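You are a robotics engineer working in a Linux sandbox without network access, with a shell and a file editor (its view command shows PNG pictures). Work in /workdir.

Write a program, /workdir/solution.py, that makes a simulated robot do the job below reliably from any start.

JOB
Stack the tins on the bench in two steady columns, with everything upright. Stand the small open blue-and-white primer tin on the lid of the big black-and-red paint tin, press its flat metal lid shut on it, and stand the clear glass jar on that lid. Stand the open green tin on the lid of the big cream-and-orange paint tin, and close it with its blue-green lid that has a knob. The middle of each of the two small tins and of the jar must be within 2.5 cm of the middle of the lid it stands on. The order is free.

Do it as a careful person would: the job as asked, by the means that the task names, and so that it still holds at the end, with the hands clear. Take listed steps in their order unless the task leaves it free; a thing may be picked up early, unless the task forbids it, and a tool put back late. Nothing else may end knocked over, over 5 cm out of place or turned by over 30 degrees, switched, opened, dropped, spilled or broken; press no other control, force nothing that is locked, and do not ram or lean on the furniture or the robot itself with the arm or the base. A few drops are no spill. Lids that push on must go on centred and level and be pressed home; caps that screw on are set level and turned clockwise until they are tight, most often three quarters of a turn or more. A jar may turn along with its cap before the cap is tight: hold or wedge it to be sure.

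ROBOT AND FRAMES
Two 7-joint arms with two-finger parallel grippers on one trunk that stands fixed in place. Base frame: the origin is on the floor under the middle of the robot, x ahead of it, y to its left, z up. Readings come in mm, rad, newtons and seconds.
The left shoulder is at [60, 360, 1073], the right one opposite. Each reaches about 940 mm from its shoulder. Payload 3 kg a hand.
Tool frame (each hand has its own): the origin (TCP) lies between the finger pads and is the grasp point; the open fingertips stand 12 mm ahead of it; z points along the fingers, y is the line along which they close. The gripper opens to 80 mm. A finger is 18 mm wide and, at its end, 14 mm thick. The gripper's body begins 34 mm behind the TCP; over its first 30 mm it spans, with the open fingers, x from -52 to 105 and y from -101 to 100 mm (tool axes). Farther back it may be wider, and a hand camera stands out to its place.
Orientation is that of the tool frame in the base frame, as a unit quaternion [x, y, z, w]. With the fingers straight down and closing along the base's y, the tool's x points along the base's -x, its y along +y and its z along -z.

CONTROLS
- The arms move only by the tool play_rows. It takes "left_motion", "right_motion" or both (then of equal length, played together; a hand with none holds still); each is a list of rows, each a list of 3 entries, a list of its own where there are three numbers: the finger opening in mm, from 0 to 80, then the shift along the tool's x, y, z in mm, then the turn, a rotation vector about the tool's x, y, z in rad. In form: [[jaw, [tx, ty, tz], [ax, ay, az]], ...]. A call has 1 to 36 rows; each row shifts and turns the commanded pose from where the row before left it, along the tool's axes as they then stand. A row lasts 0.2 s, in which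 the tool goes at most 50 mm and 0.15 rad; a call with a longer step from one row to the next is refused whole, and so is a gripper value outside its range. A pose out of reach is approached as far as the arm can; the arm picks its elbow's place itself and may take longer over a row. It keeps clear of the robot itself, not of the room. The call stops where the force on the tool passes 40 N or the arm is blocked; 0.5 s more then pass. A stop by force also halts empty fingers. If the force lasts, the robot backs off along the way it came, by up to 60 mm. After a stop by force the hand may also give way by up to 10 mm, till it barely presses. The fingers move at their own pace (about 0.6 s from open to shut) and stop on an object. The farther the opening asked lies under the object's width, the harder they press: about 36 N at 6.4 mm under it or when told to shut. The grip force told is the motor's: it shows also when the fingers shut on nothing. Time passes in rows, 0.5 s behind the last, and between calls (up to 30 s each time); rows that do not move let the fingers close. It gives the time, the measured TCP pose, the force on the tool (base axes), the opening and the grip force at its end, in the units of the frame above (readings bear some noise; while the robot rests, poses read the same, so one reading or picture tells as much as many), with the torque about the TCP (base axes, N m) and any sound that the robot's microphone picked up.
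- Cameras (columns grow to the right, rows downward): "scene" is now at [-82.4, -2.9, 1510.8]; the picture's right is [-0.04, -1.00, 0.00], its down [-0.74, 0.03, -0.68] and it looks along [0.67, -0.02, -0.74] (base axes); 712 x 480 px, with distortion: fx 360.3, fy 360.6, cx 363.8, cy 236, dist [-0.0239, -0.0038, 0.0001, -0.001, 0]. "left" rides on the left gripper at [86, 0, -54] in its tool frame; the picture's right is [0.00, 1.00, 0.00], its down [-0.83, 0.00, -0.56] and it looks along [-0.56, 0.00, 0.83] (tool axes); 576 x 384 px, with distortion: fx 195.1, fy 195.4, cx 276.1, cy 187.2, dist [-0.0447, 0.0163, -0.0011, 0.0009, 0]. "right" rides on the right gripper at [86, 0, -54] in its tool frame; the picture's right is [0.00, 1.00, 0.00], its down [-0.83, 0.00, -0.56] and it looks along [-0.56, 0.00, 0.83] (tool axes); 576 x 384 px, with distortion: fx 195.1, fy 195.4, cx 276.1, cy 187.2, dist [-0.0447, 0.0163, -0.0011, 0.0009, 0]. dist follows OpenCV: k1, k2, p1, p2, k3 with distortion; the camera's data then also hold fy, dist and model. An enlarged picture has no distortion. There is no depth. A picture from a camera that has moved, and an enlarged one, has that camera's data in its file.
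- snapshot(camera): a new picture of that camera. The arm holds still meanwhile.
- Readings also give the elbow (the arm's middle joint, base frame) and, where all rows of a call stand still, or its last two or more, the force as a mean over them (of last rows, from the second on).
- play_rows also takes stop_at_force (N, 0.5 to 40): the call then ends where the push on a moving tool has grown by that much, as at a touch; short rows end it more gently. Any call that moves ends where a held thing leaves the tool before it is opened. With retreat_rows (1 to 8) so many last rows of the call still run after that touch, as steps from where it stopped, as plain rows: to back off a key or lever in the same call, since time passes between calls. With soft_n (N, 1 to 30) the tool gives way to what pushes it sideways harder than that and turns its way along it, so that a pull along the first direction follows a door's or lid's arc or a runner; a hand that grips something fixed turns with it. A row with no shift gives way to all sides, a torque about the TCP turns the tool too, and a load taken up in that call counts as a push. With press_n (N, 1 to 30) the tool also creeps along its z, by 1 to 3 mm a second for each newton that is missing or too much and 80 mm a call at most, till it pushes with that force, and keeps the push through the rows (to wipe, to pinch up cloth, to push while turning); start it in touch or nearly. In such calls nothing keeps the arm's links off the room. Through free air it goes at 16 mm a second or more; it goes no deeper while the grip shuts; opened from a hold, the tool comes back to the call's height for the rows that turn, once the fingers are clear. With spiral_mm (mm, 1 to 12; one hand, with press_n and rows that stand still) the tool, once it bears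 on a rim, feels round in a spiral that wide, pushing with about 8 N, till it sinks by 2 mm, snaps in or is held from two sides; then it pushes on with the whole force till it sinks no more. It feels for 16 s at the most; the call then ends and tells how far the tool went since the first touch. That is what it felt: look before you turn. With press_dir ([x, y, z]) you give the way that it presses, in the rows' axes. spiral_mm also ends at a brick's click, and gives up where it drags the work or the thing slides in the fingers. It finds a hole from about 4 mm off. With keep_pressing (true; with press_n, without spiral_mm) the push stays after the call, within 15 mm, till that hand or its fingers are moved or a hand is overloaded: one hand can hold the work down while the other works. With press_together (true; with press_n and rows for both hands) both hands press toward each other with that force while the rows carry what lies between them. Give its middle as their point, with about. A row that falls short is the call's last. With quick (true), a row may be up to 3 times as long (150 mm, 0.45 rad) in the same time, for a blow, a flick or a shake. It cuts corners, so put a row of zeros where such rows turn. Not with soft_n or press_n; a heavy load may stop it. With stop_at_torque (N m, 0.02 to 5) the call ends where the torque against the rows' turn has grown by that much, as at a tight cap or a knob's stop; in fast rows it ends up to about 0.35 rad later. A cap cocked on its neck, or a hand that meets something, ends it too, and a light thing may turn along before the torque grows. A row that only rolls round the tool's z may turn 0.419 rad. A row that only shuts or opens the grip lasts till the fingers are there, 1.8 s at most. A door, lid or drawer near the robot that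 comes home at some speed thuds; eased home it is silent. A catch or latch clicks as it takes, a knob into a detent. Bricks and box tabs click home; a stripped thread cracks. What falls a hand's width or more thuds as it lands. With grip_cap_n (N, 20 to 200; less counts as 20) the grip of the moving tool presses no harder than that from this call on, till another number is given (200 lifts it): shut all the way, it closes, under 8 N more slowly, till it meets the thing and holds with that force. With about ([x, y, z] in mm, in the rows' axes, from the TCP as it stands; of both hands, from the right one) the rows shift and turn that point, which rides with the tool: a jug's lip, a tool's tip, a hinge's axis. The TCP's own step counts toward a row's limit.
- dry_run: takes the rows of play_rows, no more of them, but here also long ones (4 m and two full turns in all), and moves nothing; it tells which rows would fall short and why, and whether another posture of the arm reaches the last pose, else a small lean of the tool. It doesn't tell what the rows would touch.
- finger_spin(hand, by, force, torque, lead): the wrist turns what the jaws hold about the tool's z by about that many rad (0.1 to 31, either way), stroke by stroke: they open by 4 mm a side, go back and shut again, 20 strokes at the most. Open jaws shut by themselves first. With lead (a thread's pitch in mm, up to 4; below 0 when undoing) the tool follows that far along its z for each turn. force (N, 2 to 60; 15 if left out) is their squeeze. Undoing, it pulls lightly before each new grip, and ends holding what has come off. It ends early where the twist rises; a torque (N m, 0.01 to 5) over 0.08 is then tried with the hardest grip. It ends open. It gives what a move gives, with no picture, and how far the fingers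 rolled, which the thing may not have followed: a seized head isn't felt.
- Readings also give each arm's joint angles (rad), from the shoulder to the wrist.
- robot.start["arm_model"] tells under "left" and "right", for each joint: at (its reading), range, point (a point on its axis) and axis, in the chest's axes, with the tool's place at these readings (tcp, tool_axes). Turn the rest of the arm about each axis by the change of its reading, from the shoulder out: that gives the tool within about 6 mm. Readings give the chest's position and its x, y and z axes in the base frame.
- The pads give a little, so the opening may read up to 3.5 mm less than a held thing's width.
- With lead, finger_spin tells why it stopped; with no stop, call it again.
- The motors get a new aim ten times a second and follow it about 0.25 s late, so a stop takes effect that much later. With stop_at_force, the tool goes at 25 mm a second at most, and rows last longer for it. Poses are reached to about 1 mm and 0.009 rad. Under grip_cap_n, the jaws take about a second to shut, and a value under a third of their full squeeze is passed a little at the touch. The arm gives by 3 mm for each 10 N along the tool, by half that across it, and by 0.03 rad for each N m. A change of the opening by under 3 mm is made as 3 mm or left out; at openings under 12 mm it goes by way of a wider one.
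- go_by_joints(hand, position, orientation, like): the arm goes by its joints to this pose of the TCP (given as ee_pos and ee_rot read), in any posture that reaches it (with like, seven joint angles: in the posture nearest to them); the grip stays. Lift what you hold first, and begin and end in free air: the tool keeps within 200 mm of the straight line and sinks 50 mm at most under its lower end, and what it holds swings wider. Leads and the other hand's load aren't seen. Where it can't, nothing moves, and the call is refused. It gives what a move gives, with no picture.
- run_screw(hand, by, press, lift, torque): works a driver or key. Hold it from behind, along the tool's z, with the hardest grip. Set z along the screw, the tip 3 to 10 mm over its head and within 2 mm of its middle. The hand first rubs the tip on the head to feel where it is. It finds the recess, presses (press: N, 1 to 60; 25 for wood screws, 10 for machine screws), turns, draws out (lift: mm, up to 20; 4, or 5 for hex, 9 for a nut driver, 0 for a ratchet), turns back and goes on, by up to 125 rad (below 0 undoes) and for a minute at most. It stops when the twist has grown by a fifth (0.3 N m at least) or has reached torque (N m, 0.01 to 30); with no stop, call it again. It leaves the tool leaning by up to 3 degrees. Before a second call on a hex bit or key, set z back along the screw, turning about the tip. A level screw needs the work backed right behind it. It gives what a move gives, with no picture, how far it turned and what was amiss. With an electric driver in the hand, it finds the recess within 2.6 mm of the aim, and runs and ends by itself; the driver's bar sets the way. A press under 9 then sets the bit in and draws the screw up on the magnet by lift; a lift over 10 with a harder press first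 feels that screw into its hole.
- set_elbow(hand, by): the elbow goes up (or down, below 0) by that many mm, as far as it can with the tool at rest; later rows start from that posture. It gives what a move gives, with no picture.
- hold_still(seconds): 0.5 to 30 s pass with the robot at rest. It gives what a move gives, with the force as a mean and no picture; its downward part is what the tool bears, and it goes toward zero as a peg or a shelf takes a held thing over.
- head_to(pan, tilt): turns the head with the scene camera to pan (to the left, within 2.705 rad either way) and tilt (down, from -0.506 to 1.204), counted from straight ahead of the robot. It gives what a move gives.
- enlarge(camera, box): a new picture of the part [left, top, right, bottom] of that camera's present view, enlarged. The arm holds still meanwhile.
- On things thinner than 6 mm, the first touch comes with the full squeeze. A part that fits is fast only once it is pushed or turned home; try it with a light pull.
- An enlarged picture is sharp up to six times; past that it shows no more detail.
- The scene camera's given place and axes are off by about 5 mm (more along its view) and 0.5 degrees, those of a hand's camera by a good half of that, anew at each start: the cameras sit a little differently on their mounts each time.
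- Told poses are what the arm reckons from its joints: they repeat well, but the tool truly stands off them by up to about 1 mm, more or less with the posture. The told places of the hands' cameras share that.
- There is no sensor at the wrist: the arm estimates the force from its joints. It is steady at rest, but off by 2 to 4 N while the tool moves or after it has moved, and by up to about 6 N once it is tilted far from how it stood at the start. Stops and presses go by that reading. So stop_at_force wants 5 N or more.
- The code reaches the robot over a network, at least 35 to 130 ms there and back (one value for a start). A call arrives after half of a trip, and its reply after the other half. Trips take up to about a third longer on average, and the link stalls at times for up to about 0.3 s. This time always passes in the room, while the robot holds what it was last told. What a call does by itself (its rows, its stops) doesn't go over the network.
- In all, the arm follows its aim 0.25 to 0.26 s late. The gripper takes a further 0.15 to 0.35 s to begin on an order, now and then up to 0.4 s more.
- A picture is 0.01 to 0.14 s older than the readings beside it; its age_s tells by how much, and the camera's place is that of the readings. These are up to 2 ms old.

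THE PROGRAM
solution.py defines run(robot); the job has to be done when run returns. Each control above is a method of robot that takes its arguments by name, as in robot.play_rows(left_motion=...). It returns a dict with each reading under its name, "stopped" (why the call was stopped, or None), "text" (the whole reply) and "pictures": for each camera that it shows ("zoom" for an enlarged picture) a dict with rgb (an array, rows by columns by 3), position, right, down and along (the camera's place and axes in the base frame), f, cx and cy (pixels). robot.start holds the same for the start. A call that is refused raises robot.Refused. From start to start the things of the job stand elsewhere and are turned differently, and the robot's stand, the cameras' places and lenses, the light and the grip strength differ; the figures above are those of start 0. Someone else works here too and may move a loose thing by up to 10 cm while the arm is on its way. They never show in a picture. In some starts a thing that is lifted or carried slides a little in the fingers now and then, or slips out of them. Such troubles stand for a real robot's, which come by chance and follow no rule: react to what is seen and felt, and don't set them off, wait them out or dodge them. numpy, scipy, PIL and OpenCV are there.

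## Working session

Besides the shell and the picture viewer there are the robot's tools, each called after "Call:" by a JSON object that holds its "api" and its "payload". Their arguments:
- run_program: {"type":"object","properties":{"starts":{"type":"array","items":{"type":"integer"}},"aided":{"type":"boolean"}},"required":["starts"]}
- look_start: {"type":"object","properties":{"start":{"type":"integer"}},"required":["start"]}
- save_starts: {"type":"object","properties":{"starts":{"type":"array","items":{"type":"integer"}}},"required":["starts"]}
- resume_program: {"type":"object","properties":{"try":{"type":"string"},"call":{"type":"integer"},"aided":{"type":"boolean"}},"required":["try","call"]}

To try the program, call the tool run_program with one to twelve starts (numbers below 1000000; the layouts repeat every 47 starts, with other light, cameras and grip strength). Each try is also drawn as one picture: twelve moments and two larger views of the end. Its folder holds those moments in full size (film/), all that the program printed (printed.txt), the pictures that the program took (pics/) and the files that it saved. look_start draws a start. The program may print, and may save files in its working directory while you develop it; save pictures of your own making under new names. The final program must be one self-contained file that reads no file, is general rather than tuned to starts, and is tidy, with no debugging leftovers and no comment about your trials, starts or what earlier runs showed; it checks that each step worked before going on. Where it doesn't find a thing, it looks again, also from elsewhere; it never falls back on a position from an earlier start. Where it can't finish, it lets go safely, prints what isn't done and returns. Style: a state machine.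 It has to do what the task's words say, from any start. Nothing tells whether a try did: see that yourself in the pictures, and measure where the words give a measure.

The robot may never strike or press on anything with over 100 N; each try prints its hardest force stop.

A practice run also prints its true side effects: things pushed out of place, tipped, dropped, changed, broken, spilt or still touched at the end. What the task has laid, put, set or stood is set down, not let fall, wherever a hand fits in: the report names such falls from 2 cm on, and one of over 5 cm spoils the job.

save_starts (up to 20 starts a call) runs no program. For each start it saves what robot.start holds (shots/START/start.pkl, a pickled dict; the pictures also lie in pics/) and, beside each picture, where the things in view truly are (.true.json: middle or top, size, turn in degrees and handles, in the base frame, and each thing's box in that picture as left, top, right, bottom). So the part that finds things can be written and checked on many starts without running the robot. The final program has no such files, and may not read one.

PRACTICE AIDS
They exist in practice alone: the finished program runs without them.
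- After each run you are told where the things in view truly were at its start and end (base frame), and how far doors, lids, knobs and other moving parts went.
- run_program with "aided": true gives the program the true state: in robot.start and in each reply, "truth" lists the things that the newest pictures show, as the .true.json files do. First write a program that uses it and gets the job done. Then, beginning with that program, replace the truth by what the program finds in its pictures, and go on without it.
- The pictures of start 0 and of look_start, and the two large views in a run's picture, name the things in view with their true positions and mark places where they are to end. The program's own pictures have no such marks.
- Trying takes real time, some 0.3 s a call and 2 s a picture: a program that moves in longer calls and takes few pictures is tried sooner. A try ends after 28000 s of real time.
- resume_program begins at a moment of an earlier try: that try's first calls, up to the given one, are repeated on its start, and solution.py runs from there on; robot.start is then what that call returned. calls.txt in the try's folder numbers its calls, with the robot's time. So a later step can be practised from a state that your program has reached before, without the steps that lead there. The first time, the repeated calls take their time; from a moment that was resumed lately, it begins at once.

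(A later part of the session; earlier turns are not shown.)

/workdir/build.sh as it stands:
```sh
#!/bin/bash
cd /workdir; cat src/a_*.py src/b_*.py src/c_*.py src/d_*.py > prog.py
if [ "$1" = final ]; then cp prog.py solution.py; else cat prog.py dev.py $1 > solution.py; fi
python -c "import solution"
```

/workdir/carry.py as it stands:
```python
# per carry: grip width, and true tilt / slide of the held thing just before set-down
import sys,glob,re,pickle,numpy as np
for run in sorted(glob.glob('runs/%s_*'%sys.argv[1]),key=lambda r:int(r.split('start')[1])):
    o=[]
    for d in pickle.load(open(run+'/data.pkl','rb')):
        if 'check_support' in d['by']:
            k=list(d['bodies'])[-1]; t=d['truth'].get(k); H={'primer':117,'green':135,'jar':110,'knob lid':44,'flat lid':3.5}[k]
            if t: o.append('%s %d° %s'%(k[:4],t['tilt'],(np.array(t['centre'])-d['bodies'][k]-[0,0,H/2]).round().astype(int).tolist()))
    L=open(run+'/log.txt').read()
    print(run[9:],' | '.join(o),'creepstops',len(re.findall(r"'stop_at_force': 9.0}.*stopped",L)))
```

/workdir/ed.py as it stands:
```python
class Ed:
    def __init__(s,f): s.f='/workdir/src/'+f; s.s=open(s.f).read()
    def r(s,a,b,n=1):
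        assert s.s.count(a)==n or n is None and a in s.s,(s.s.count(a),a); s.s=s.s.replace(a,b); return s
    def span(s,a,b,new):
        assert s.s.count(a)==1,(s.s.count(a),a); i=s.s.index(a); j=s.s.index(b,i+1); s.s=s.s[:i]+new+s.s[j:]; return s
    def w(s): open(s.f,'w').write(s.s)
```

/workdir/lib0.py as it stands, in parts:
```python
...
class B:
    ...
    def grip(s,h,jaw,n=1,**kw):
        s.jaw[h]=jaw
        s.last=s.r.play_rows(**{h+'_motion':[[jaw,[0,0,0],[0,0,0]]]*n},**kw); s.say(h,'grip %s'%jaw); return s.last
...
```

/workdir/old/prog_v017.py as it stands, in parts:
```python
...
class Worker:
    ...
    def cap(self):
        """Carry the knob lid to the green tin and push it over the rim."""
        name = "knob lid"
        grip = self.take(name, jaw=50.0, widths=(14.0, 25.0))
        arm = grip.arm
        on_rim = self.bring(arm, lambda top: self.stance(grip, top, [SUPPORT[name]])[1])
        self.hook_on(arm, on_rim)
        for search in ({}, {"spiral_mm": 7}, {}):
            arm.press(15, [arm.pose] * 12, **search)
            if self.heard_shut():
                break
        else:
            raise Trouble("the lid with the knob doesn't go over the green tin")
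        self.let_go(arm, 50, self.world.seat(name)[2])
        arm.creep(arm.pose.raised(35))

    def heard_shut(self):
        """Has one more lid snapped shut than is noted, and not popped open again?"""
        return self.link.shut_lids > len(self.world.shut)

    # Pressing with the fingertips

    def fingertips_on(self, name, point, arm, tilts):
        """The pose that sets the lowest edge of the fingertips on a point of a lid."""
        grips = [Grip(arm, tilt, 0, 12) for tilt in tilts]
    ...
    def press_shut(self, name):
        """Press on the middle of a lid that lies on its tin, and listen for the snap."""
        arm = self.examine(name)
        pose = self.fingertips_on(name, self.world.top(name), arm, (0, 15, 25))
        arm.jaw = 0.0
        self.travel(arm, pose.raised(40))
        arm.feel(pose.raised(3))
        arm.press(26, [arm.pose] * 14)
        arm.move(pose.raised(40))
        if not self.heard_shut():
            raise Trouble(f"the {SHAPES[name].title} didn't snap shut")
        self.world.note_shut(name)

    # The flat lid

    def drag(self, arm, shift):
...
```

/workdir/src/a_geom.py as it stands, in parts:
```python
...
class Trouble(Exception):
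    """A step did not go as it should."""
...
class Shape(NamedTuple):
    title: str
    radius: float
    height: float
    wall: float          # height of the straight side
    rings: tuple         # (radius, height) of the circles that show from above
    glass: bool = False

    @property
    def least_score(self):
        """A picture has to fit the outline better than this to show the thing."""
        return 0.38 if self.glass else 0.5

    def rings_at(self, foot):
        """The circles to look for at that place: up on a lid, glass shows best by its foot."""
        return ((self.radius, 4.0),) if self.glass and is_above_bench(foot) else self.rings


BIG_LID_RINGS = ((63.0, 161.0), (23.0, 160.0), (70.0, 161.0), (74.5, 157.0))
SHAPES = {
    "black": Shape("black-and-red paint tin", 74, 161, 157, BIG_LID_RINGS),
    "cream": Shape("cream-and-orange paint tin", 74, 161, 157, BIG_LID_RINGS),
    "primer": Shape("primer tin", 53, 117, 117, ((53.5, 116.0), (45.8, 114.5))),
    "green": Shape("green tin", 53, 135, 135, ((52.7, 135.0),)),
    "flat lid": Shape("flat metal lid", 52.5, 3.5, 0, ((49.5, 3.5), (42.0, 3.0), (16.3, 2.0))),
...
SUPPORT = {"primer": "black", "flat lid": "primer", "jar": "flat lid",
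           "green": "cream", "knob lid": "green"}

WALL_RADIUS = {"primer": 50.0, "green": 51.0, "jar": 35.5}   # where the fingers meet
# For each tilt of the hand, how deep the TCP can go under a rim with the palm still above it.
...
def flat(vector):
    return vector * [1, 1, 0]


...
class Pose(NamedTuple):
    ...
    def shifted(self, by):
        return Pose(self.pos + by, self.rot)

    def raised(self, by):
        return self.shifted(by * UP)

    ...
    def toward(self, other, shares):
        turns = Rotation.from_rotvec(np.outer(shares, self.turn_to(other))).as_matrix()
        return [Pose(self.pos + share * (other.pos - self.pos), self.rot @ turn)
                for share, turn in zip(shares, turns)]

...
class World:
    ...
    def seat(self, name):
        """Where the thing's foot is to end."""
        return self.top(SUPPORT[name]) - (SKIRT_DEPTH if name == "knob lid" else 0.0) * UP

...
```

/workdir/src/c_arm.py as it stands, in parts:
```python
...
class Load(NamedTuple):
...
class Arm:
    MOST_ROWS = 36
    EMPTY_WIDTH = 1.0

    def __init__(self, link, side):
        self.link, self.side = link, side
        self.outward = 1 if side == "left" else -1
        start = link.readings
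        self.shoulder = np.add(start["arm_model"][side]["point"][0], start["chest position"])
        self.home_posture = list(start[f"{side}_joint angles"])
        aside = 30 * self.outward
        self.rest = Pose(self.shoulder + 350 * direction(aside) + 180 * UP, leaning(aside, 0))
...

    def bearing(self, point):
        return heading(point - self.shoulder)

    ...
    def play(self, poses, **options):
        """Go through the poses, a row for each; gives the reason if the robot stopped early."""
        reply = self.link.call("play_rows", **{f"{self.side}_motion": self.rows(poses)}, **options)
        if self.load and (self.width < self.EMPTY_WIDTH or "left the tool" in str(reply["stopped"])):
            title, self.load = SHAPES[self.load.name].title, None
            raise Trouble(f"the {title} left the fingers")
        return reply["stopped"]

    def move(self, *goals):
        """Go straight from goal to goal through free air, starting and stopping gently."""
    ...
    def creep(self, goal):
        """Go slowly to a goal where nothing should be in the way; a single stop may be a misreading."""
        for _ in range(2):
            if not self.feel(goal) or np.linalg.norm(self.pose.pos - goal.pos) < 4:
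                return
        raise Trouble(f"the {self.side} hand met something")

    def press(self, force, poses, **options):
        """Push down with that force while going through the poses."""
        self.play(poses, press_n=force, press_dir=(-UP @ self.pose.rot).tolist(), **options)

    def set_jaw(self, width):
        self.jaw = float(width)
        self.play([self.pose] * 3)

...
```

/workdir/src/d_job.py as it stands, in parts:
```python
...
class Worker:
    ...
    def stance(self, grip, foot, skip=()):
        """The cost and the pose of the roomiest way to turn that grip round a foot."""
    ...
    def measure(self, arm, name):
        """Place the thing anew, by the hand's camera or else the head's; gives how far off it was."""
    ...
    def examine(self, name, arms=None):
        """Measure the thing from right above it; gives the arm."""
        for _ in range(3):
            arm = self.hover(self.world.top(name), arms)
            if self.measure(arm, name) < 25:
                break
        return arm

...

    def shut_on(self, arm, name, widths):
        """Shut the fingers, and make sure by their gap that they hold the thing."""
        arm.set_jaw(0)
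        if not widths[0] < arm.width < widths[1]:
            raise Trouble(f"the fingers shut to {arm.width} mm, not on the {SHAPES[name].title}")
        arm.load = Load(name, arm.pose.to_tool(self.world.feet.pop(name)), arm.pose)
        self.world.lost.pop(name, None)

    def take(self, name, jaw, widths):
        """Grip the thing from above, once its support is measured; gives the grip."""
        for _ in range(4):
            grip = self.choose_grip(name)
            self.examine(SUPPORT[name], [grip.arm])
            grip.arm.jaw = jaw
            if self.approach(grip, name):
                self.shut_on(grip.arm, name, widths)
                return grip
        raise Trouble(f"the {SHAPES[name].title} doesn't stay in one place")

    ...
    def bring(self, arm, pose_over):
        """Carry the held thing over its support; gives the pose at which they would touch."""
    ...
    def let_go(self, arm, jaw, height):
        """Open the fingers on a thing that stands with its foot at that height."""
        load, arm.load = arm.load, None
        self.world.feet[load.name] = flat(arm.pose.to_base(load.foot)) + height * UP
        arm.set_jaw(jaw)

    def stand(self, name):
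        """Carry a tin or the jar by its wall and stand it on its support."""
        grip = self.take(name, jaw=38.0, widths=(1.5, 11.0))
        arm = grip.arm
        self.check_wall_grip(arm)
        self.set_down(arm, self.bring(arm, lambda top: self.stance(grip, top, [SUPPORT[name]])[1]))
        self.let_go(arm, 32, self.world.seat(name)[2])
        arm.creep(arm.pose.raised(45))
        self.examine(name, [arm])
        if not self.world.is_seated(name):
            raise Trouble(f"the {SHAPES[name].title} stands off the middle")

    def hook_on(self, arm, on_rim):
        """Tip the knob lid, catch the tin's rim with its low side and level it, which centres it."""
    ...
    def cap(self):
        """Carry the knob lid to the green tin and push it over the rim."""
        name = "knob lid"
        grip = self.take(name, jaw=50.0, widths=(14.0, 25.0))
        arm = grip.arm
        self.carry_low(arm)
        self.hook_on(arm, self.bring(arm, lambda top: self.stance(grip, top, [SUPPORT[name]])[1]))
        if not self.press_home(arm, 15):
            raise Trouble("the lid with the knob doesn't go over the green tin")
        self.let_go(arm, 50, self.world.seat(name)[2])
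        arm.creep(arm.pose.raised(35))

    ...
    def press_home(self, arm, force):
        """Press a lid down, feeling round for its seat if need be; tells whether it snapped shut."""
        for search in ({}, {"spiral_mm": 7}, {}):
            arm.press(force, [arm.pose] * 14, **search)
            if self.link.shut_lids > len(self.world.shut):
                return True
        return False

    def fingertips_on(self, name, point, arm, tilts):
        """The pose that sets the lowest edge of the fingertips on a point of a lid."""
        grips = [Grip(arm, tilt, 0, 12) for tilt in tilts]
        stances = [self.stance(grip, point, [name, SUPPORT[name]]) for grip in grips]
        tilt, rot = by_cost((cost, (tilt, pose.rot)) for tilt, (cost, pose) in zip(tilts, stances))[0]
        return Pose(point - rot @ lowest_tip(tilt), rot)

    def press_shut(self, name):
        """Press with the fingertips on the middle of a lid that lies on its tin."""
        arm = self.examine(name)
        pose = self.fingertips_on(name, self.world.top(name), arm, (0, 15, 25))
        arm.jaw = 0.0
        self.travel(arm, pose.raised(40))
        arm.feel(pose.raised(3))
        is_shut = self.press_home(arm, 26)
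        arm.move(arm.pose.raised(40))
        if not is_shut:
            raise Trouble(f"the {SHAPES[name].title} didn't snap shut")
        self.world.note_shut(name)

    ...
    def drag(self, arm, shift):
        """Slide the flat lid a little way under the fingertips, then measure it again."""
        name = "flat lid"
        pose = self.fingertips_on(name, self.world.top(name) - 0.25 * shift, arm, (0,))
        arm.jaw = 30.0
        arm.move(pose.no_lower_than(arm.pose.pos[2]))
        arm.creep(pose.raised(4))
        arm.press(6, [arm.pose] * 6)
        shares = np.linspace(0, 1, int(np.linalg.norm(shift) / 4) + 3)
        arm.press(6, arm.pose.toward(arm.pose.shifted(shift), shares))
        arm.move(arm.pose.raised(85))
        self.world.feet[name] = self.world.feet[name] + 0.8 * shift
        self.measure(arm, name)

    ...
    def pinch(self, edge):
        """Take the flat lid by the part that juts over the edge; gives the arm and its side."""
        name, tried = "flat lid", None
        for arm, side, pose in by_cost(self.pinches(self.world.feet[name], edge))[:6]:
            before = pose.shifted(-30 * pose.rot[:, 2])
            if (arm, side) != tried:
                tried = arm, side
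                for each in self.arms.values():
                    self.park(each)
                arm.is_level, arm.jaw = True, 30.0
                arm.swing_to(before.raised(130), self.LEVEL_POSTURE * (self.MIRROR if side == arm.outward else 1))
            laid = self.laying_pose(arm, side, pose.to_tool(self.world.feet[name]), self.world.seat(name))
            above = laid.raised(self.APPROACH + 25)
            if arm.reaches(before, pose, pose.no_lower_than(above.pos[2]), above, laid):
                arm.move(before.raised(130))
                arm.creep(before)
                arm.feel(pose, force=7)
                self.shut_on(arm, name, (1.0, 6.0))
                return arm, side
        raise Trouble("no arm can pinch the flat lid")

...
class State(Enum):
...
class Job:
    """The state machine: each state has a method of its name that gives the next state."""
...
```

```bash
cd /workdir && grep "STATE cap_green" -A24 runs/020_start38/log.txt | grep -v "find\|world" | sed 's/ T \[[^]]*\]//; s/ q \[[^]]*\]//' | cut -c1-190; echo; grep -m2 "STATE press_flat" -A16 runs/020_start38/log.txt | sed 's/ T \[[^]]*\]//; s/ q \[[^]]*\]//' | grep -v world | cut -c1-200
```

```text
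STATE cap_green #333 t=516 rss=207 sys=1 cpu 30
  GRIP knob lid right (24, 0, np.float64(42.123175279393415))
    #336 517.4 r play 2  [739.9, -91.9, 1167.7] F [-0.1, -1.7, 2.5] w 31.9 0.2 
    #339 521.2 r play 15  [620.6, -399.6, 967.5] F [0.8, 0.4, 2.2] w 49.9 0.2 
    #342 527.1 r play 25 {'stop_at_force': 9.0} [620.8, -399.9, 845.0] F [1.2, -0.4, 3.2] w 49.9 0.1 
      #343 fit knob lid 0.73 [1.6 0.  0. ] err [1.3 1.6]
    #344 529.6 r play 9 {'stop_at_force': 9.0} [620.0, -398.4, 803.5] F [-1.8, -1.4, 4.8] w 49.9 0.0 
    #345 531.4 r play 3  [619.9, -397.8, 803.6] F [-1.1, -1.4, 2.9] w 19.3 37.3 
        TRUE knob lid [620.0, -400.0, 784.0] -> [620.0, -398.0, 784.0] tilt 0 [762.0, 806.0]
    #347 532.8 r play 4  [619.8, -398.1, 834.0] F [-0.1, 0.1, 0.8] w 19.3 36.8 
        TRUE knob lid [620.0, -398.0, 784.0] -> [620.0, -398.0, 814.0] tilt 0 [792.0, 836.0]
    #348 534.7 r play 9  [656.1, -325.1, 833.1] F [0.7, -2.5, 3.2] w 0.0 28.9 stopped in row 7 (right hand): the held thing left the tool; the commanded pose is now the
        TRUE knob lid [620.0, -398.0, 814.0] -> [651.0, -344.0, 784.0] tilt 0 [762.0, 806.0]
TROUBLE cap_green the lid with the knob left the fingers
STATE recover #348 t=535 rss=207 sys=1 cpu 30
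    #349 536.3 r play 3  [656.0, -325.1, 833.1] F [-0.7, -2.3, 2.4] w 25.1 0.0 
    #351 541.1 r play 21  [364.5, -533.9, 1254.2] F [0.1, -2.5, -0.4] w 25.1 0.1 
STATE survey #351 t=541 rss=207 sys=1 cpu 30
STATE cap_green #353 t=541 rss=207 sys=1 cpu 31
  GRIP knob lid right (24, 0, np.float64(42.123175279393415))
    #356 546.8 r play 22  [739.9, -91.5, 1165.2] F [-0.9, -1.0, 1.9] w 25.1 0.1 
    #359 550.2 r play 13  [652.8, -344.2, 967.6] F [-0.7, -1.1, 2.6] w 49.9 0.1 
    #362 556.2 r play 25 {'stop_at_force': 9.0} [651.2, -341.5, 842.6] F [0.0, 0.2, 3.4] w 49.9 0.1 
      #363 fit knob lid 0.69 [2. 0. 0.] err [1.4 1.5]
    #364 558.5 r play 8 {'stop_at_force': 9.0} [649.9, -342.8, 804.5] F [-0.3, -2.8, 4.6] w 49.9 0.0 
    #365 560.2 r play 3  [649.9, -342.8, 804.6] F [1.3, -1.5, 4.1] w 19.3 36.5 
    #367 561.7 r play 4  [649.3, -342.8, 834.5] F [-0.9, -0.7, 1.7] w 19.3 36.9 
        TRUE knob lid [651.0, -343.0, 784.0] -> [650.0, -343.0, 814.0] tilt 0 [792.0, 836.0]
    #368 563.3 r play 5  [669.2, -305.5, 834.7] F [-0.9, -3.4, 2.5] w 19.3 36.9 
        TRUE knob lid [650.0, -343.0, 814.0] -> [670.0, -305.0, 814.0] tilt 0 [792.0, 836.0]
    #369 564.4 r play 3  [668.8, -305.7, 859.5] F [-0.4, -0.9, 1.3] w 19.3 36.7 
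        TRUE knob lid [670.0, -305.0, 814.0] -> [670.0, -306.0, 839.0] tilt 0 [817.0, 861.0]
    #371 570.1 r play 24  [667.9, -305.0, 1149.8] F [-1.7, -1.3, 1.4] w 0.0 28.2 stopped in row 24 (right hand): the held thing left the tool; the commanded pose is now th heard: thud
        TRUE knob lid [670.0, -306.0, 839.0] -> [404.0, -294.0, 698.0] tilt 27 [649.0, 746.0]
TROUBLE cap_green the lid with the knob left the fingers
STATE recover #371 t=570 rss=207 sys=1 cpu 31
    #372 571.7 r play 3  [667.9, -305.0, 1149.7] F [-1.7, -1.2, 1.6] w 25.1 0.1  heard: thud
        TRUE knob lid [404.0, -294.0, 698.0] -> [205.0, -267.0, 23.0] tilt 149 [-34.0, 80.0]
    #374 575.5 r play 16  [362.9, -535.5, 1252.8] F [-0.3, -2.4, 1.2] w 25.1 0.1 

STATE press_flat_lid #106 t=186 rss=187 sys=1 cpu 12
    #108 191.2 l play 22  [729.7, 109.6, 1153.3] F [-0.2, 0.8, 0.0] w 63.8 0.2 
      #109 find sight left flat lid 28 pitch 0.52 0.88 0.88 0.14 [ 752.   106.3 1040. ] err [ 1.  -1.7]
    #111 193.3 l play 4  [757.3, 104.9, 1097.2] F [0.3, 0.6, 0.3] w 0.0 28.0 
    #112 195.5 l play 8 {'stop_at_force': 9.0} [756.3, 103.8, 1060.9] F [-0.7, 1.9, 2.8] w 0.0 28.6 
    #113 198.9 l play 14 {'press_n': 26} [757.1, 103.4, 1056.8] F [-3.9, 3.4, 25.8] w 0.0 29.2 
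    #114 215.6 l play 14 {'press_n': 26, 'spiral_mm': 7} [757.9, 96.9, 1056.7] F [2.3, 4.2, 6.5] w 0.0 28.4 
        TRUE flat lid [752.0, 108.0, 1042.0] -> [749.0, 102.0, 1041.0] tilt 0 [1039.0, 1043.0]
    #115 219.2 l play 14 {'press_n': 26} [757.9, 96.5, 1056.3] F [0.1, 4.6, 26.6] w 0.0 28.6 
    #116 220.3 l play 3  [757.7, 95.7, 1077.0] F [0.7, 0.9, -0.8] w 0.0 28.5 
TROUBLE press_flat_lid the flat metal lid didn't snap shut
STATE recover #116 t=220 rss=187 sys=1 cpu 12
    #117 221.9 l play 3  [757.8, 95.7, 1077.0] F [0.8, 0.9, -0.8] w 25.1 0.1 
    #119 222.9 l play 2  [758.0, 95.7, 1087.6] F [0.2, 1.9, -1.5] w 25.1 0.1 
    #120 228.1 l play 23  [363.1, 534.3, 1254.2] F [0.2, -0.7, -0.9] w 25.1 0.0 
STATE survey #120 t=228 rss=187 sys=1 cpu 12
--
STATE press_flat_lid #139 t=237 rss=207 sys=1 cpu 15
    #141 238.2 l play 2  [723.1, 110.3, 1153.7] F [0.3, 2.9, -0.1] w 25.1 0.1 
      #142 find sight left flat lid 28 pitch 0.51 0.90 0.89 0.16 0.07 0.05 [ 750.    99.4 1040. ] err [ 1.  -1.6]
    #144 239.9 l play 4  [754.4, 98.0, 1097.5] F [0.6, 1.7, 0.9] w 0.0 28.7 
    #145 242.1 l play 8 {'stop_at_force': 9.0} [755.0, 97.7, 1059.9] F [-1.2, 2.9, 2.4] w 0.0 28.4 
    #146 245.4 l play 14 {'press_n': 26} [755.5, 97.5, 1056.5] F [-5.1, 5.0, 26.9] w 0.0 28.7 
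    #147 262.2 l play 14 {'press_n': 26, 'spiral_mm': 7} [756.5, 91.2, 1056.7] F [3.3, 2.1, 7.1] w 0.0 28.0 
        TRUE flat lid [750.0, 101.0, 1041.0] -> [748.0, 96.0, 1041.0] tilt 0 [1039.0, 1043.0]
    #148 265.6 l play 14 {'press_n': 26} [756.6, 90.7, 1056.4] F [0.1, 2.5, 25.6] w 0.0 28.4 
    #149 266.7 l play 3  [755.4, 90.1, 1078.1] F [0.2, 3.5, 0.1] w 0.0 28.6 
TROUBLE press_flat_lid the flat metal lid didn't snap shut
STATE recover #149 t=267 rss=207 sys=1 cpu 15
    #150 268.3 l play 3  [755.4, 90.2, 1078.3] F [0.0, 3.2, -0.2] w 25.1 0.0 
    #152 269.4 l play 2  [755.2, 88.9, 1087.8] F [-1.1, 2.6, -0.3] w 25.1 0.1 
    #153 274.7 l play 24  [364.8, 535.7, 1253.1] F [-1.3, 1.0, -0.6] w 25.1 0.1 
STATE survey #153 t=275 rss=207 sys=1 cpu 15
```

```bash
cd /workdir && python - <<'E'
from ed import Ed
Ed('c_arm.py').r('''    EMPTY_WIDTH = 1.0
''','').r('''    def bearing(self, point):''','''    @property
    def is_empty(self):
        return self.width < 1.0 or self.link.readings[f"{self.side}_grasp_force"] < 2.0

    def bearing(self, point):''').r('(self.width < self.EMPTY_WIDTH or','(self.is_empty or').w()
Ed('d_job.py').span('''    def shut_on(self''','''        arm.load = Load(''','''    def shut_on(self, arm, name):
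        """Shut the fingers, and make sure by their gap and force that they hold the thing."""
        hold = HOLDS[name]
        arm.set_jaw(hold.shut)
        if arm.is_empty or arm.width > hold.widest:
            raise Trouble(f"the fingers shut to {arm.width} mm, not on the {SHAPES[name].title}")
''').r('def take(self, name, jaw, widths):','def take(self, name):').r('grip.arm.jaw = jaw','grip.arm.jaw = HOLDS[name].open').r(
'self.shut_on(grip.arm, name, widths)','self.shut_on(grip.arm, name)').r('self.take(name, jaw=38.0, widths=(1.5, 11.0))','self.take(name)').r(
'self.take(name, jaw=50.0, widths=(14.0, 25.0))','self.take(name)').r('self.shut_on(arm, name, (1.0, 6.0))','self.shut_on(arm, name)').r(
'arm.is_level, arm.jaw = True, 30.0','arm.is_level, arm.jaw = True, HOLDS[name].open').span('''        self.hook_on(arm, self.bring(''','''    def fingertips_on''',
'''        on_rim = self.bring(arm, lambda top: self.stance(grip, top, [SUPPORT[name]])[1])
        arm.set_jaw(0)
        self.hook_on(arm, on_rim)
        for search in ({}, {"spiral_mm": 7}, {}):
            arm.press(15, [arm.pose] * 12, **search)
            if self.heard_shut():
                break
        else:
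            raise Trouble("the lid with the knob doesn't go over the green tin")
        self.let_go(arm, 50, self.world.seat(name)[2])
        arm.creep(arm.pose.raised(35))

    def heard_shut(self):
        """Has one more lid snapped shut than is noted, and not popped open again?"""
        return self.link.shut_lids > len(self.world.shut)

    # Working with the fingertips

''').span('''    def press_shut(self''','''        arm = self.examine(name)
        pose = self.fingertips_on''','''    def slide(self, arm, name, shift):
        """Slide the lid that lies under the fingertips; it lags a little behind them."""
        arm.press(6, [arm.pose] * 6)
        shares = np.linspace(0, 1, int(np.linalg.norm(shift) / 4) + 3)
        arm.press(6, arm.pose.toward(arm.pose.shifted(shift), shares))
        self.world.feet[name] = self.world.feet[name] + 0.8 * shift

    def press_shut(self, name):
        """Press on the middle of a lid that lies on its tin; if it doesn't snap, centre it and press again."""
''').r('''        is_shut = self.press_home(arm, 26)
        arm.move(arm.pose.raised(40))
        if not is_shut:
''','''        arm.press(26, [arm.pose] * 14)
        if not self.heard_shut():
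            arm.move(arm.pose.raised(6))
            self.slide(arm, name, flat(self.world.seat(name) - self.world.feet[name]))
            arm.press(26, [arm.pose] * 14)
        arm.move(arm.pose.raised(45))
        if not self.heard_shut():
''').span('''        arm.press(6, [arm.pose] * 6)
        shares = np.linspace(0, 1, int(np.linalg.norm(shift) / 4) + 3)
        arm.press(6, arm.pose.toward(arm.pose.shifted(shift), shares))
        arm.move(arm.pose.raised(85))''','''        self.measure(arm, name)

    def pinches''','''        self.slide(arm, name, shift)
        arm.move(arm.pose.raised(85))
''').w()
Ed('a_geom.py').r('''BIG_LID_RINGS = ''','''class Hold(NamedTuple):
    """Finger openings: on the way to a thing, as asked in holding it, and the widest that it may cause."""
    open: float
    shut: float
    widest: float


BIG_LID_RINGS = ''').r('''WALL_RADIUS = {''','''# The round knob is held lightly: a hard squeeze would flick it away if it slid.
HOLDS = {"primer": Hold(38.0, 0.0, 11.0), "green": Hold(38.0, 0.0, 11.0), "jar": Hold(38.0, 0.0, 11.0),
         "flat lid": Hold(30.0, 0.0, 6.0), "knob lid": Hold(50.0, 20.0, 25.0)}
WALL_RADIUS = {''').w()
E
cat > x_green.py <<'E'

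# practice: only the green column
_init = Job.__init__
def init(self, robot):
    _init(self, robot); self.tries[State.STAND_PRIMER] = 99
Job.__init__ = init
E
./build.sh x_green.py; python carry.py 020; grep -h "press_n': 26" -A2 runs/018_start3[35]/log.txt | sed 's/ T \[[^]]*\]//; s/ q \[[^]]*\]//' | cut -c1-150
```

```text
start31 prim 3° [-2, -1, -4] | flat 0° [0, 1, 0] | gree 0° [0, -2, 0] | knob 0° [-2, 0, 0] creepstops 0
start38 prim 4° [0, 3, -3] | flat 0° [0, 2, 0] | gree 0° [0, -1, 0] creepstops 0
start39 prim 8° [1, 4, -7] | flat 0° [-1, -1, 0] | gree 0° [2, -1, -1] | knob 0° [0, 0, 0] | jar 1° [1, 0, 0] creepstops 0
start40 prim 8° [0, 3, -6] | flat 0° [-1, 0, -1] | gree 1° [-1, 2, -1] | knob 0° [2, 1, 0] | jar 0° [1, -1, 0] creepstops 0
    #113 195.1 l play 14 {'press_n': 26} [746.0, 117.3, 1057.4] F [-2.5, 0.0, 25.9] w 0.0 32.9  heard: snap
    #114 196.3 l play 3  [746.4, 118.1, 1078.8] F [-0.3, -0.7, -1.8] w 0.0 33.8 
  world black[-0.4  0.6] cream[-1.6 -0.1] green[-1.  1.] knob lid[-0.1  0.2] timer[-0.3 -1. ] jar[1.4 0.6] primer[-0.2  0.4] flat lid[-0.2  0.4]
--
    #177 300.7 r play 14 {'press_n': 26} [741.4, -82.3, 1100.0] F [0.9, 0.2, 25.8] w 0.0 33.1 
    #178 301.9 r play 3  [741.6, -82.8, 1124.5] F [0.3, 2.9, 0.6] w 0.0 33.6 
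  world black[-0.4  0.6] cream[-1.2  1.1] timer[-0.3 -1. ] jar[1.4 0.6] primer[-0.2  0.4] flat lid[-0.2  0.4] green[0.4 2.3] knob lid[-0.6  2.3]
--
    #113 197.7 l play 14 {'press_n': 26} [724.8, 87.2, 1057.3] F [-0.8, 1.4, 25.7] w 0.0 22.9  heard: snap
    #114 198.8 l play 3  [724.3, 87.2, 1078.9] F [0.1, -0.6, -1.9] w 0.0 22.9 
  world black[ 1.9 -0.5] cream[-0.1  0.8] green[-0.1  1.7] knob lid[0.3 0.8] timer[-0.4  0.4] jar[1.  0.6] primer[1.4 0.3] flat lid[1.4 0.3]
--
    #177 303.1 r play 14 {'press_n': 26} [782.3, -139.3, 1103.0] F [-0.4, -2.6, 25.1] w 0.0 24.5 
    #178 304.4 r play 3  [782.5, -140.4, 1126.5] F [-0.7, 0.9, 0.4] w 0.0 23.6 
  world black[ 1.9 -0.5] cream[-0.6  2.1] timer[-0.4  0.4] jar[1.  0.6] primer[1.4 0.3] flat lid[1.4 0.3] green[1.1 3. ] knob lid[1.1 3. ]
```

Call:
{"api": "run_program", "payload": {"starts": [4,7,14,15,17,31,36,38], "aided": true}}

```text
start 4: the program ran to its end; ended at 157 s after 145 calls; force stops 0; side effects: spacer tin/cap on the floor; picture: runs/021_start4/film.png
truly, at the start (base frame, mm): primer tin middle [604.0, 206.0, 820.0], turned 21.0 degrees; lid middle [593.0, 42.0, 921.0], turned -84.0 degrees; lid middle [450.0, 350.0, 764.0], turned -90.0 degrees; brush jar middle [457.0, -227.0, 817.0], turned 109.0 degrees; spacer tin middle [600.0, -309.0, 829.0], turned -95.0 degrees; lid middle [630.0, -150.0, 921.0], turned -90.0 degrees; lid middle [470.0, -450.0, 784.0], turned -90.0 degrees; dial middle [430.0, 110.0, 810.0], turned to 0.0 degrees (shut 0.0, open 355.0); masonry paint tin middle [593.0, 42.0, 840.0], turned -84.0 degrees; setting timer middle [430.0, 110.0, 779.0], turned -90.0 degrees; emulsion tin middle [630.0, -150.0, 840.0], turned -90.0 degrees
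truly, at the end (base frame, mm): primer tin middle [604.0, 206.0, 820.0], turned 21.0 degrees; lid middle [593.0, 42.0, 921.0], turned -84.0 degrees; lid middle [450.0, 350.0, 764.0], turned -90.0 degrees; brush jar middle [457.0, -227.0, 817.0], turned 109.0 degrees; spacer tin middle [631.0, -148.0, 990.0], turned -83.0 degrees; lid middle [630.0, -150.0, 921.0], turned -90.0 degrees
truly, parts that move: dial turns from 0 (shut) to 355 (open) degrees: 0 at the start, 0 to 0 on the way, 0 at the end; fixings drawer slides from 0 (shut) to 330 (open) mm: 0 at the start, 0 to 0 on the way, 0 at the end; safety drawer slides from 0 (shut) to 330 (open) mm: 0 at the start, 0 to 0 on the way, 0 at the end
CAP_GREEN: the lid with the knob left the fingers
Not done: the primer tin isn't in place on the black-and-red paint tin.
Not done: the flat metal lid isn't in place on the primer tin.
Not done: the glass jar isn't in place on the flat metal lid.
Not done: the lid with the knob isn't in place on the green tin.

start 7: the program ran to its end; ended at 161 s after 106 calls; force stops 0; side effects: none; picture: runs/021_start7/film.png
truly, at the start (base frame, mm): primer tin middle [776.0, 322.0, 820.0], turned -154.0 degrees; lid middle [783.0, 80.0, 921.0], turned -18.0 degrees; lid middle [650.0, 350.0, 764.0], turned -90.0 degrees; brush jar middle [682.0, -114.0, 817.0], turned -156.0 degrees; spacer tin middle [635.0, -304.0, 829.0], turned -162.0 degrees; lid middle [830.0, -174.0, 921.0], turned 85.0 degrees; lid middle [670.0, -450.0, 784.0], turned -90.0 degrees; dial middle [630.0, 110.0, 810.0], turned to 0.0 degrees (shut 0.0, open 355.0); masonry paint tin middle [783.0, 80.0, 840.0], turned -18.0 degrees; setting timer middle [630.0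, 110.0, 779.0], turned -90.0 degrees
truly, at the end (base frame, mm): primer tin middle [776.0, 322.0, 820.0], turned -154.0 degrees; lid middle [783.0, 80.0, 921.0], turned -18.0 degrees; lid middle [650.0, 350.0, 764.0], turned -90.0 degrees; brush jar middle [682.0, -114.0, 817.0], turned -156.0 degrees; spacer tin middle [836.0, -177.0, 990.0], turned -173.0 degrees; lid middle [830.0, -174.0, 921.0], turned 85.0 degrees; lid middle [836.0, -177.0, 1066.0], turned -68.0 degrees
truly, parts that move: dial turns from 0 (shut) to 355 (open) degrees: 0 at the start, 0 to 0 on the way, 0 at the end; fixings drawer slides from 0 (shut) to 330 (open) mm: 0 at the start, 0 to 0 on the way, 0 at the end; safety drawer slides from 0 (shut) to 330 (open) mm: 0 at the start, 0 to 0 on the way, 0 at the end
Not done: the primer tin isn't in place on the black-and-red paint tin.
Not done: the flat metal lid isn't in place on the primer tin.
Not done: the glass jar isn't in place on the flat metal lid.

start 14: the program ran to its end; ended at 175 s after 145 calls; force stops 0; side effects: none; picture: runs/021_start14/film.png
truly, at the start (base frame, mm): primer tin middle [657.0, 308.0, 820.0], turned 124.0 degrees; lid middle [640.0, 74.0, 921.0], turned 81.0 degrees; lid middle [500.0, 400.0, 764.0], turned -90.0 degrees; brush jar middle [486.0, 16.0, 817.0], turned -133.0 degrees; spacer tin middle [475.0, -255.0, 829.0], turned 113.0 degrees; lid middle [680.0, -100.0, 921.0], turned -90.0 degrees; lid middle [520.0, -400.0, 784.0], turned -90.0 degrees; dial middle [480.0, 160.0, 810.0], turned to 0.0 degrees (shut 0.0, open 355.0); emulsion tin middle [680.0, -100.0, 840.0], turned -90.0 degrees
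truly, at the end (base frame, mm): primer tin middle [657.0, 308.0, 820.0], turned 124.0 degrees; lid middle [640.0, 74.0, 921.0], turned 81.0 degrees; lid middle [500.0, 400.0, 764.0], turned -90.0 degrees; brush jar middle [486.0, 16.0, 817.0], turned -133.0 degrees; spacer tin middle [681.0, -97.0, 990.0], turned 126.0 degrees; lid middle [680.0, -100.0, 921.0], turned -90.0 degrees; lid middle [359.0, -534.0, 1231.0], turned -112.0 degrees
truly, parts that move: dial turns from 0 (shut) to 355 (open) degrees: 0 at the start, 0 to 0 on the way, 0 at the end; fixings drawer slides from 0 (shut) to 330 (open) mm: 0 at the start, 0 to 0 on the way, 0 at the end; safety drawer slides from 0 (shut) to 330 (open) mm: 0 at the start, 0 to 0 on the way, 0 at the end
CAP_GREEN: the lid with the knob left the fingers
Not done: the primer tin isn't in place on the black-and-red paint tin.
Not done: the flat metal lid isn't in place on the primer tin.
Not done: the glass jar isn't in place on the flat metal lid.
Not done: the lid with the knob isn't in place on the green tin.

start 15: the program ran to its end; ended at 165 s after 112 calls; force stops 0; side effects: none; picture: runs/021_start15/film.png
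truly, at the start (base frame, mm): primer tin middle [793.0, 299.0, 820.0], turned 143.0 degrees; lid middle [769.0, 125.0, 921.0], turned 168.0 degrees; lid middle [650.0, 450.0, 764.0], turned -90.0 degrees; brush jar middle [601.0, -214.0, 817.0], turned -6.0 degrees; spacer tin middle [628.0, -67.0, 829.0], turned 60.0 degrees; lid middle [830.0, -50.0, 921.0], turned -90.0 degrees; lid middle [670.0, -350.0, 784.0], turned -90.0 degrees; dial middle [630.0, 210.0, 810.0], turned to 0.0 degrees (shut 0.0, open 355.0); setting timer middle [630.0, 210.0, 779.0], turned -90.0 degrees
truly, at the end (base frame, mm): primer tin middle [793.0, 299.0, 820.0], turned 143.0 degrees; lid middle [769.0, 125.0, 921.0], turned 168.0 degrees; lid middle [650.0, 450.0, 764.0], turned -90.0 degrees; brush jar middle [601.0, -214.0, 817.0], turned -6.0 degrees; spacer tin middle [830.0, -48.0, 990.0], turned 74.0 degrees; lid middle [830.0, -50.0, 921.0], turned -90.0 degrees; lid middle [830.0, -48.0, 1065.0], turned -130.0 degrees
truly, parts that move: dial turns from 0 (shut) to 355 (open) degrees: 0 at the start, 0 to 0 on the way, 0 at the end; fixings drawer slides from 0 (shut) to 330 (open) mm: 0 at the start, 0 to 0 on the way, 0 at the end; safety drawer slides from 0 (shut) to 330 (open) mm: 0 at the start, 0 to 0 on the way, 0 at the end
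Not done: the primer tin isn't in place on the black-and-red paint tin.
Not done: the flat metal lid isn't in place on the primer tin.
Not done: the glass jar isn't in place on the flat metal lid.

start 17: the program ran to its end; ended at 154 s after 105 calls; force stops 0; side effects: none; picture: runs/021_start17/film.png
truly, at the start (base frame, mm): primer tin middle [766.0, 325.0, 820.0], turned -89.0 degrees; lid middle [731.0, 102.0, 921.0], turned -166.0 degrees; lid middle [600.0, 350.0, 764.0], turned -90.0 degrees; brush jar middle [630.0, -138.0, 817.0], turned 2.0 degrees; spacer tin middle [652.0, -307.0, 829.0], turned -67.0 degrees; lid middle [785.0, -119.0, 921.0], turned -14.0 degrees; lid middle [620.0, -450.0, 784.0], turned -90.0 degrees; dial middle [580.0, 110.0, 810.0], turned to 0.0 degrees (shut 0.0, open 355.0); masonry paint tin middle [731.0, 102.0, 840.0], turned -166.0 degrees
truly, at the end (base frame, mm): primer tin middle [766.0, 325.0, 820.0], turned -89.0 degrees; lid middle [731.0, 102.0, 921.0], turned -166.0 degrees; lid middle [600.0, 350.0, 764.0], turned -90.0 degrees; brush jar middle [630.0, -138.0, 817.0], turned 2.0 degrees; spacer tin middle [782.0, -115.0, 990.0], turned -38.0 degrees; lid middle [785.0, -119.0, 921.0], turned -14.0 degrees; lid middle [782.0, -115.0, 1066.0], turned -62.0 degrees
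truly, parts that move: dial turns from 0 (shut) to 355 (open) degrees: 0 at the start, 0 to 0 on the way, 0 at the end; fixings drawer slides from 0 (shut) to 330 (open) mm: 0 at the start, 0 to 0 on the way, 0 at the end; safety drawer slides from 0 (shut) to 330 (open) mm: 0 at the start, 0 to 0 on the way, 0 at the end
Not done: the primer tin isn't in place on the black-and-red paint tin.
Not done: the flat metal lid isn't in place on the primer tin.
Not done: the glass jar isn't in place on the flat metal lid.

start 31: the program ran to its end; ended at 165 s after 120 calls; force stops 0; side effects: none; picture: runs/021_start31/film.png
truly, at the start (base frame, mm): primer tin middle [726.0, 329.0, 820.0], turned 64.0 degrees; lid middle [760.0, 50.0, 921.0], turned -90.0 degrees; lid middle [600.0, 350.0, 764.0], turned -90.0 degrees; brush jar middle [585.0, 20.0, 817.0], turned 100.0 degrees; spacer tin middle [583.0, -232.0, 829.0], turned 76.0 degrees; lid middle [754.0, -156.0, 921.0], turned 103.0 degrees; lid middle [620.0, -450.0, 784.0], turned -90.0 degrees
truly, at the end (base frame, mm): primer tin middle [726.0, 329.0, 820.0], turned 64.0 degrees; lid middle [760.0, 50.0, 921.0], turned -90.0 degrees; lid middle [600.0, 350.0, 764.0], turned -90.0 degrees; brush jar middle [585.0, 20.0, 817.0], turned 100.0 degrees; spacer tin middle [763.0, -150.0, 990.0], turned 80.0 degrees; lid middle [754.0, -156.0, 921.0], turned 103.0 degrees; lid middle [763.0, -150.0, 1065.0], turned -64.0 degrees
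truly, parts that move: dial turns from 0 (shut) to 355 (open) degrees: 0 at the start, 0 to 0 on the way, 0 at the end; fixings drawer slides from 0 (shut) to 330 (open) mm: 0 at the start, 0 to 0 on the way, 0 at the end; safety drawer slides from 0 (shut) to 330 (open) mm: 0 at the start, 0 to 0 on the way, 0 at the end
Not done: the primer tin isn't in place on the black-and-red paint tin.
Not done: the flat metal lid isn't in place on the primer tin.
Not done: the glass jar isn't in place on the flat metal lid.

start 36: the program ran to its end; ended at 166 s after 142 calls; force stops 0; side effects: spacer tin/cap on the floor; picture: runs/021_start36/film.png
truly, at the start (base frame, mm): primer tin middle [774.0, 335.0, 820.0], turned 46.0 degrees; lid middle [726.0, 137.0, 921.0], turned -63.0 degrees; lid middle [600.0, 400.0, 764.0], turned -90.0 degrees; brush jar middle [569.0, -62.0, 817.0], turned 177.0 degrees; spacer tin middle [642.0, -238.0, 829.0], turned 108.0 degrees; lid middle [757.0, -71.0, 921.0], turned 170.0 degrees; lid middle [620.0, -400.0, 784.0], turned -90.0 degrees; dial middle [580.0, 160.0, 810.0], turned to 0.0 degrees (shut 0.0, open 355.0)
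truly, at the end (base frame, mm): primer tin middle [774.0, 335.0, 820.0], turned 46.0 degrees; lid middle [726.0, 137.0, 921.0], turned -63.0 degrees; lid middle [600.0, 400.0, 764.0], turned -90.0 degrees; brush jar middle [569.0, -62.0, 817.0], turned 177.0 degrees; spacer tin middle [759.0, -69.0, 990.0], turned 125.0 degrees; lid middle [757.0, -71.0, 921.0], turned 170.0 degrees; lid middle [583.0, -761.0, 22.0], turned 35.0 degrees
truly, parts that move: dial turns from 0 (shut) to 355 (open) degrees: 0 at the start, 0 to 0 on the way, 0 at the end; fixings drawer slides from 0 (shut) to 330 (open) mm: 0 at the start, 0 to 0 on the way, 0 at the end; safety drawer slides from 0 (shut) to 330 (open) mm: 0 at the start, 0 to 0 on the way, 0 at the end
CAP_GREEN: the lid with the knob left the fingers
Not done: the primer tin isn't in place on the black-and-red paint tin.
Not done: the flat metal lid isn't in place on the primer tin.
Not done: the glass jar isn't in place on the flat metal lid.
Not done: the lid with the knob isn't in place on the green tin.

start 38: the program ran to its end; ended at 158 s after 106 calls; force stops 0; side effects: none; picture: runs/021_start38/film.png
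truly, at the start (base frame, mm): primer tin middle [717.0, 432.0, 820.0], turned 179.0 degrees; lid middle [760.0, 100.0, 921.0], turned -90.0 degrees; lid middle [600.0, 400.0, 764.0], turned -90.0 degrees; brush jar middle [573.0, -127.0, 817.0], turned 18.0 degrees; spacer tin middle [692.0, -251.0, 829.0], turned -103.0 degrees; lid middle [780.0, -76.0, 921.0], turned 88.0 degrees; lid middle [620.0, -400.0, 784.0], turned -90.0 degrees; dial middle [580.0, 160.0, 810.0], turned to 0.0 degrees (shut 0.0, open 355.0); setting timer middle [580.0, 160.0, 779.0], turned -90.0 degrees
truly, at the end (base frame, mm): primer tin middle [717.0, 432.0, 820.0], turned 179.0 degrees; lid middle [760.0, 100.0, 921.0], turned -90.0 degrees; lid middle [600.0, 400.0, 764.0], turned -90.0 degrees; brush jar middle [573.0, -127.0, 817.0], turned 18.0 degrees; spacer tin middle [782.0, -75.0, 990.0], turned -111.0 degrees; lid middle [780.0, -76.0, 921.0], turned 88.0 degrees; lid middle [782.0, -75.0, 1065.0], turned -63.0 degrees
truly, parts that move: dial turns from 0 (shut) to 355 (open) degrees: 0 at the start, 0 to 0 on the way, 0 at the end; fixings drawer slides from 0 (shut) to 330 (open) mm: 0 at the start, 0 to 0 on the way, 0 at the end; safety drawer slides from 0 (shut) to 330 (open) mm: 0 at the start, 0 to 0 on the way, 0 at the end
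Not done: the primer tin isn't in place on the black-and-red paint tin.
Not done: the flat metal lid isn't in place on the primer tin.
Not done: the glass jar isn't in place on the flat metal lid.
```

```bash
cd /workdir && for s in 4 14 36 31; do grep "STATE cap_green" -A26 runs/021_start$s/log.txt | grep -v "find\|world" | sed 's/ T \[[^]]*\]//; s/ q \[[^]]*\]//' | cut -c1-170 | tail -n +7; echo; done
```

```text
    #75 94.7 r play 8 {'stop_at_force': 9.0} [470.0, -448.2, 802.8] F [1.9, 0.7, 1.2] w 49.8 0.0 
    #76 96.3 r play 3  [469.8, -448.5, 802.6] F [1.4, -0.4, -0.1] w 20.8 4.5 
        TRUE knob lid [470.0, -450.0, 784.0] -> [470.0, -448.0, 784.0] tilt 0 [762.0, 806.0]
    #78 97.8 r play 4  [469.3, -448.5, 832.4] F [0.4, 0.7, 1.0] w 20.8 4.5 
        TRUE knob lid [470.0, -448.0, 784.0] -> [470.0, -448.0, 814.0] tilt 0 [792.0, 836.0]
    #79 99.1 r play 4  [486.3, -416.9, 833.2] F [1.4, 0.8, 1.0] w 20.8 4.9 
        TRUE knob lid [470.0, -448.0, 814.0] -> [487.0, -417.0, 815.0] tilt 0 [792.0, 837.0]
    #80 100.3 r play 3  [486.5, -417.3, 858.3] F [1.8, -0.1, 0.6] w 20.8 5.0 
        TRUE knob lid [487.0, -417.0, 815.0] -> [487.0, -417.0, 840.0] tilt 0 [818.0, 862.0]
    #82 105.3 r play 24  [486.1, -417.2, 1143.5] F [0.8, -0.4, -0.2] w 19.8 0.1 stopped in row 23 (right hand): the held thing left the tool; the commanded pose is now th
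        TRUE knob lid [487.0, -417.0, 840.0] -> [511.0, -556.0, 824.0] tilt 75 [747.0, 900.0]
TROUBLE cap_green the lid with the knob left the fingers
STATE recover #82 t=105 rss=188 sys=1 cpu 9
        TRUE knob lid [511.0, -556.0, 824.0] -> [520.0, -574.0, 820.0] tilt 94 [742.0, 897.0]
    #84 107.8 r play 9  [363.3, -534.9, 1253.6] F [1.3, 0.2, 0.7] w 19.8 0.2  heard: thud
        TRUE knob lid [520.0, -574.0, 820.0] -> [666.0, -547.0, 23.0] tilt 149 [-31.0, 77.0]
STATE survey #84 t=108 rss=188 sys=1 cpu 9

    #75 103.3 r play 8 {'stop_at_force': 9.0} [520.5, -399.1, 803.6] F [0.2, 1.2, -0.2] w 49.9 0.0 
    #76 105.0 r play 3  [520.5, -399.0, 803.6] F [0.4, 0.9, -0.7] w 21.1 2.5 
    #78 106.5 r play 4  [520.1, -399.1, 833.4] F [0.6, 3.8, -1.0] w 21.1 2.4 
        TRUE knob lid [520.0, -399.0, 784.0] -> [520.0, -399.0, 814.0] tilt 0 [792.0, 836.0]
    #79 109.4 r play 11  [577.0, -293.8, 833.6] F [-0.1, 1.8, -1.6] w 21.1 2.9 
        TRUE knob lid [520.0, -399.0, 814.0] -> [577.0, -294.0, 814.0] tilt 0 [792.0, 836.0]
    #80 110.6 r play 3  [576.6, -294.1, 858.3] F [0.6, 1.9, -0.9] w 21.1 2.8 
        TRUE knob lid [577.0, -294.0, 814.0] -> [576.0, -294.0, 839.0] tilt 0 [817.0, 861.0]
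    #82 116.2 r play 24  [577.2, -293.9, 1148.3] F [2.2, 1.5, -0.2] w 21.1 1.9 
        TRUE knob lid [576.0, -294.0, 839.0] -> [576.0, -293.0, 1129.0] tilt 0 [1107.0, 1151.0]
TROUBLE cap_green the lid with the knob left the fingers
STATE recover #82 t=116 rss=188 sys=1 cpu 10
    #84 119.8 r play 14  [362.7, -534.7, 1254.3] F [1.2, 1.3, 1.0] w 21.1 2.2 
        TRUE knob lid [576.0, -293.0, 1129.0] -> [359.0, -532.0, 1235.0] tilt 10 [1204.0, 1266.0]
STATE survey #84 t=120 rss=188 sys=1 cpu 10

    #75 98.7 r play 9 {'stop_at_force': 9.0} [620.1, -399.9, 804.2] F [-0.6, 1.3, -1.5] w 50.0 0.0 
    #76 100.2 r play 3  [620.0, -399.9, 804.0] F [0.1, 2.3, -1.1] w 21.1 2.4 
    #78 101.7 r play 4  [620.1, -399.6, 834.0] F [0.4, 0.2, -2.9] w 21.1 2.3 
        TRUE knob lid [620.0, -400.0, 784.0] -> [620.0, -399.0, 814.0] tilt 0 [792.0, 835.0]
    #79 104.7 r play 12  [672.2, -274.0, 834.0] F [1.3, 0.1, -1.9] w 21.1 1.4 
        TRUE knob lid [620.0, -399.0, 814.0] -> [672.0, -274.0, 814.0] tilt 0 [792.0, 836.0]
TROUBLE cap_green the lid with the knob left the fingers
STATE recover #79 t=105 rss=188 sys=0 cpu 9
    #81 109.7 r play 22  [364.5, -535.7, 1253.7] F [-0.2, 1.5, -2.3] w 21.1 1.9 
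        TRUE knob lid [672.0, -274.0, 814.0] -> [360.0, -533.0, 1234.0] tilt 13 [1198.0, 1270.0]
STATE survey #81 t=110 rss=188 sys=0 cpu 9

    #89 105.9 r play 8 {'stop_at_force': 9.0} [621.3, -448.9, 803.5] F [0.0, 0.1, 0.5] w 50.0 0.1 
    #90 107.5 r play 3  [621.4, -449.0, 803.8] F [0.5, -0.5, 0.9] w 20.8 3.6 
    #92 109.0 r play 4  [621.5, -449.1, 833.8] F [0.0, -1.4, -0.5] w 20.8 4.0 
        TRUE knob lid [620.0, -449.0, 784.0] -> [620.0, -449.0, 814.0] tilt 0 [792.0, 836.0]
    #93 111.4 r play 9  [666.1, -356.5, 833.9] F [-1.1, -0.9, -0.7] w 20.8 3.3 
        TRUE knob lid [620.0, -449.0, 814.0] -> [665.0, -356.0, 814.0] tilt 0 [792.0, 836.0]
    #94 112.6 r play 3  [666.0, -356.5, 858.6] F [-0.8, -0.9, -0.6] w 20.8 3.8 
        TRUE knob lid [665.0, -356.0, 814.0] -> [665.0, -356.0, 839.0] tilt 0 [817.0, 861.0]
    #96 118.1 r play 24  [665.3, -356.8, 1148.9] F [0.8, 1.6, -0.5] w 20.8 3.1 
        TRUE knob lid [665.0, -356.0, 839.0] -> [664.0, -357.0, 1129.0] tilt 0 [1107.0, 1151.0]
    #97 122.5 r play 19  [764.2, -150.1, 1149.7] F [0.0, 0.0, -0.5] w 20.8 3.5 
        TRUE knob lid [664.0, -357.0, 1129.0] -> [763.0, -150.0, 1130.0] tilt 1 [1107.0, 1152.0]
      #98 fit green 0.87 [0.4 0.4 0. ] err [2.3 1.4]
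    #99 124.0 r play 3  [764.1, -150.2, 1149.6] F [0.0, 0.0, -0.6] w 20.0 30.9 
    #100 126.0 r play 6  [757.3, -127.2, 1131.7] F [0.0, -0.1, 0.2] w 20.0 31.0 
        TRUE knob lid [763.0, -150.0, 1130.0] -> [757.0, -132.0, 1112.0] tilt 14 [1076.0, 1149.0]
    #101 130.3 r play 19 {'stop_at_force': 7} [757.8, -128.1, 1105.2] F [-0.1, -0.7, 0.9] w 20.0 31.0 
        TRUE knob lid [757.0, -132.0, 1112.0] -> [758.0, -133.0, 1086.0] tilt 14 [1049.0, 1122.0]
```

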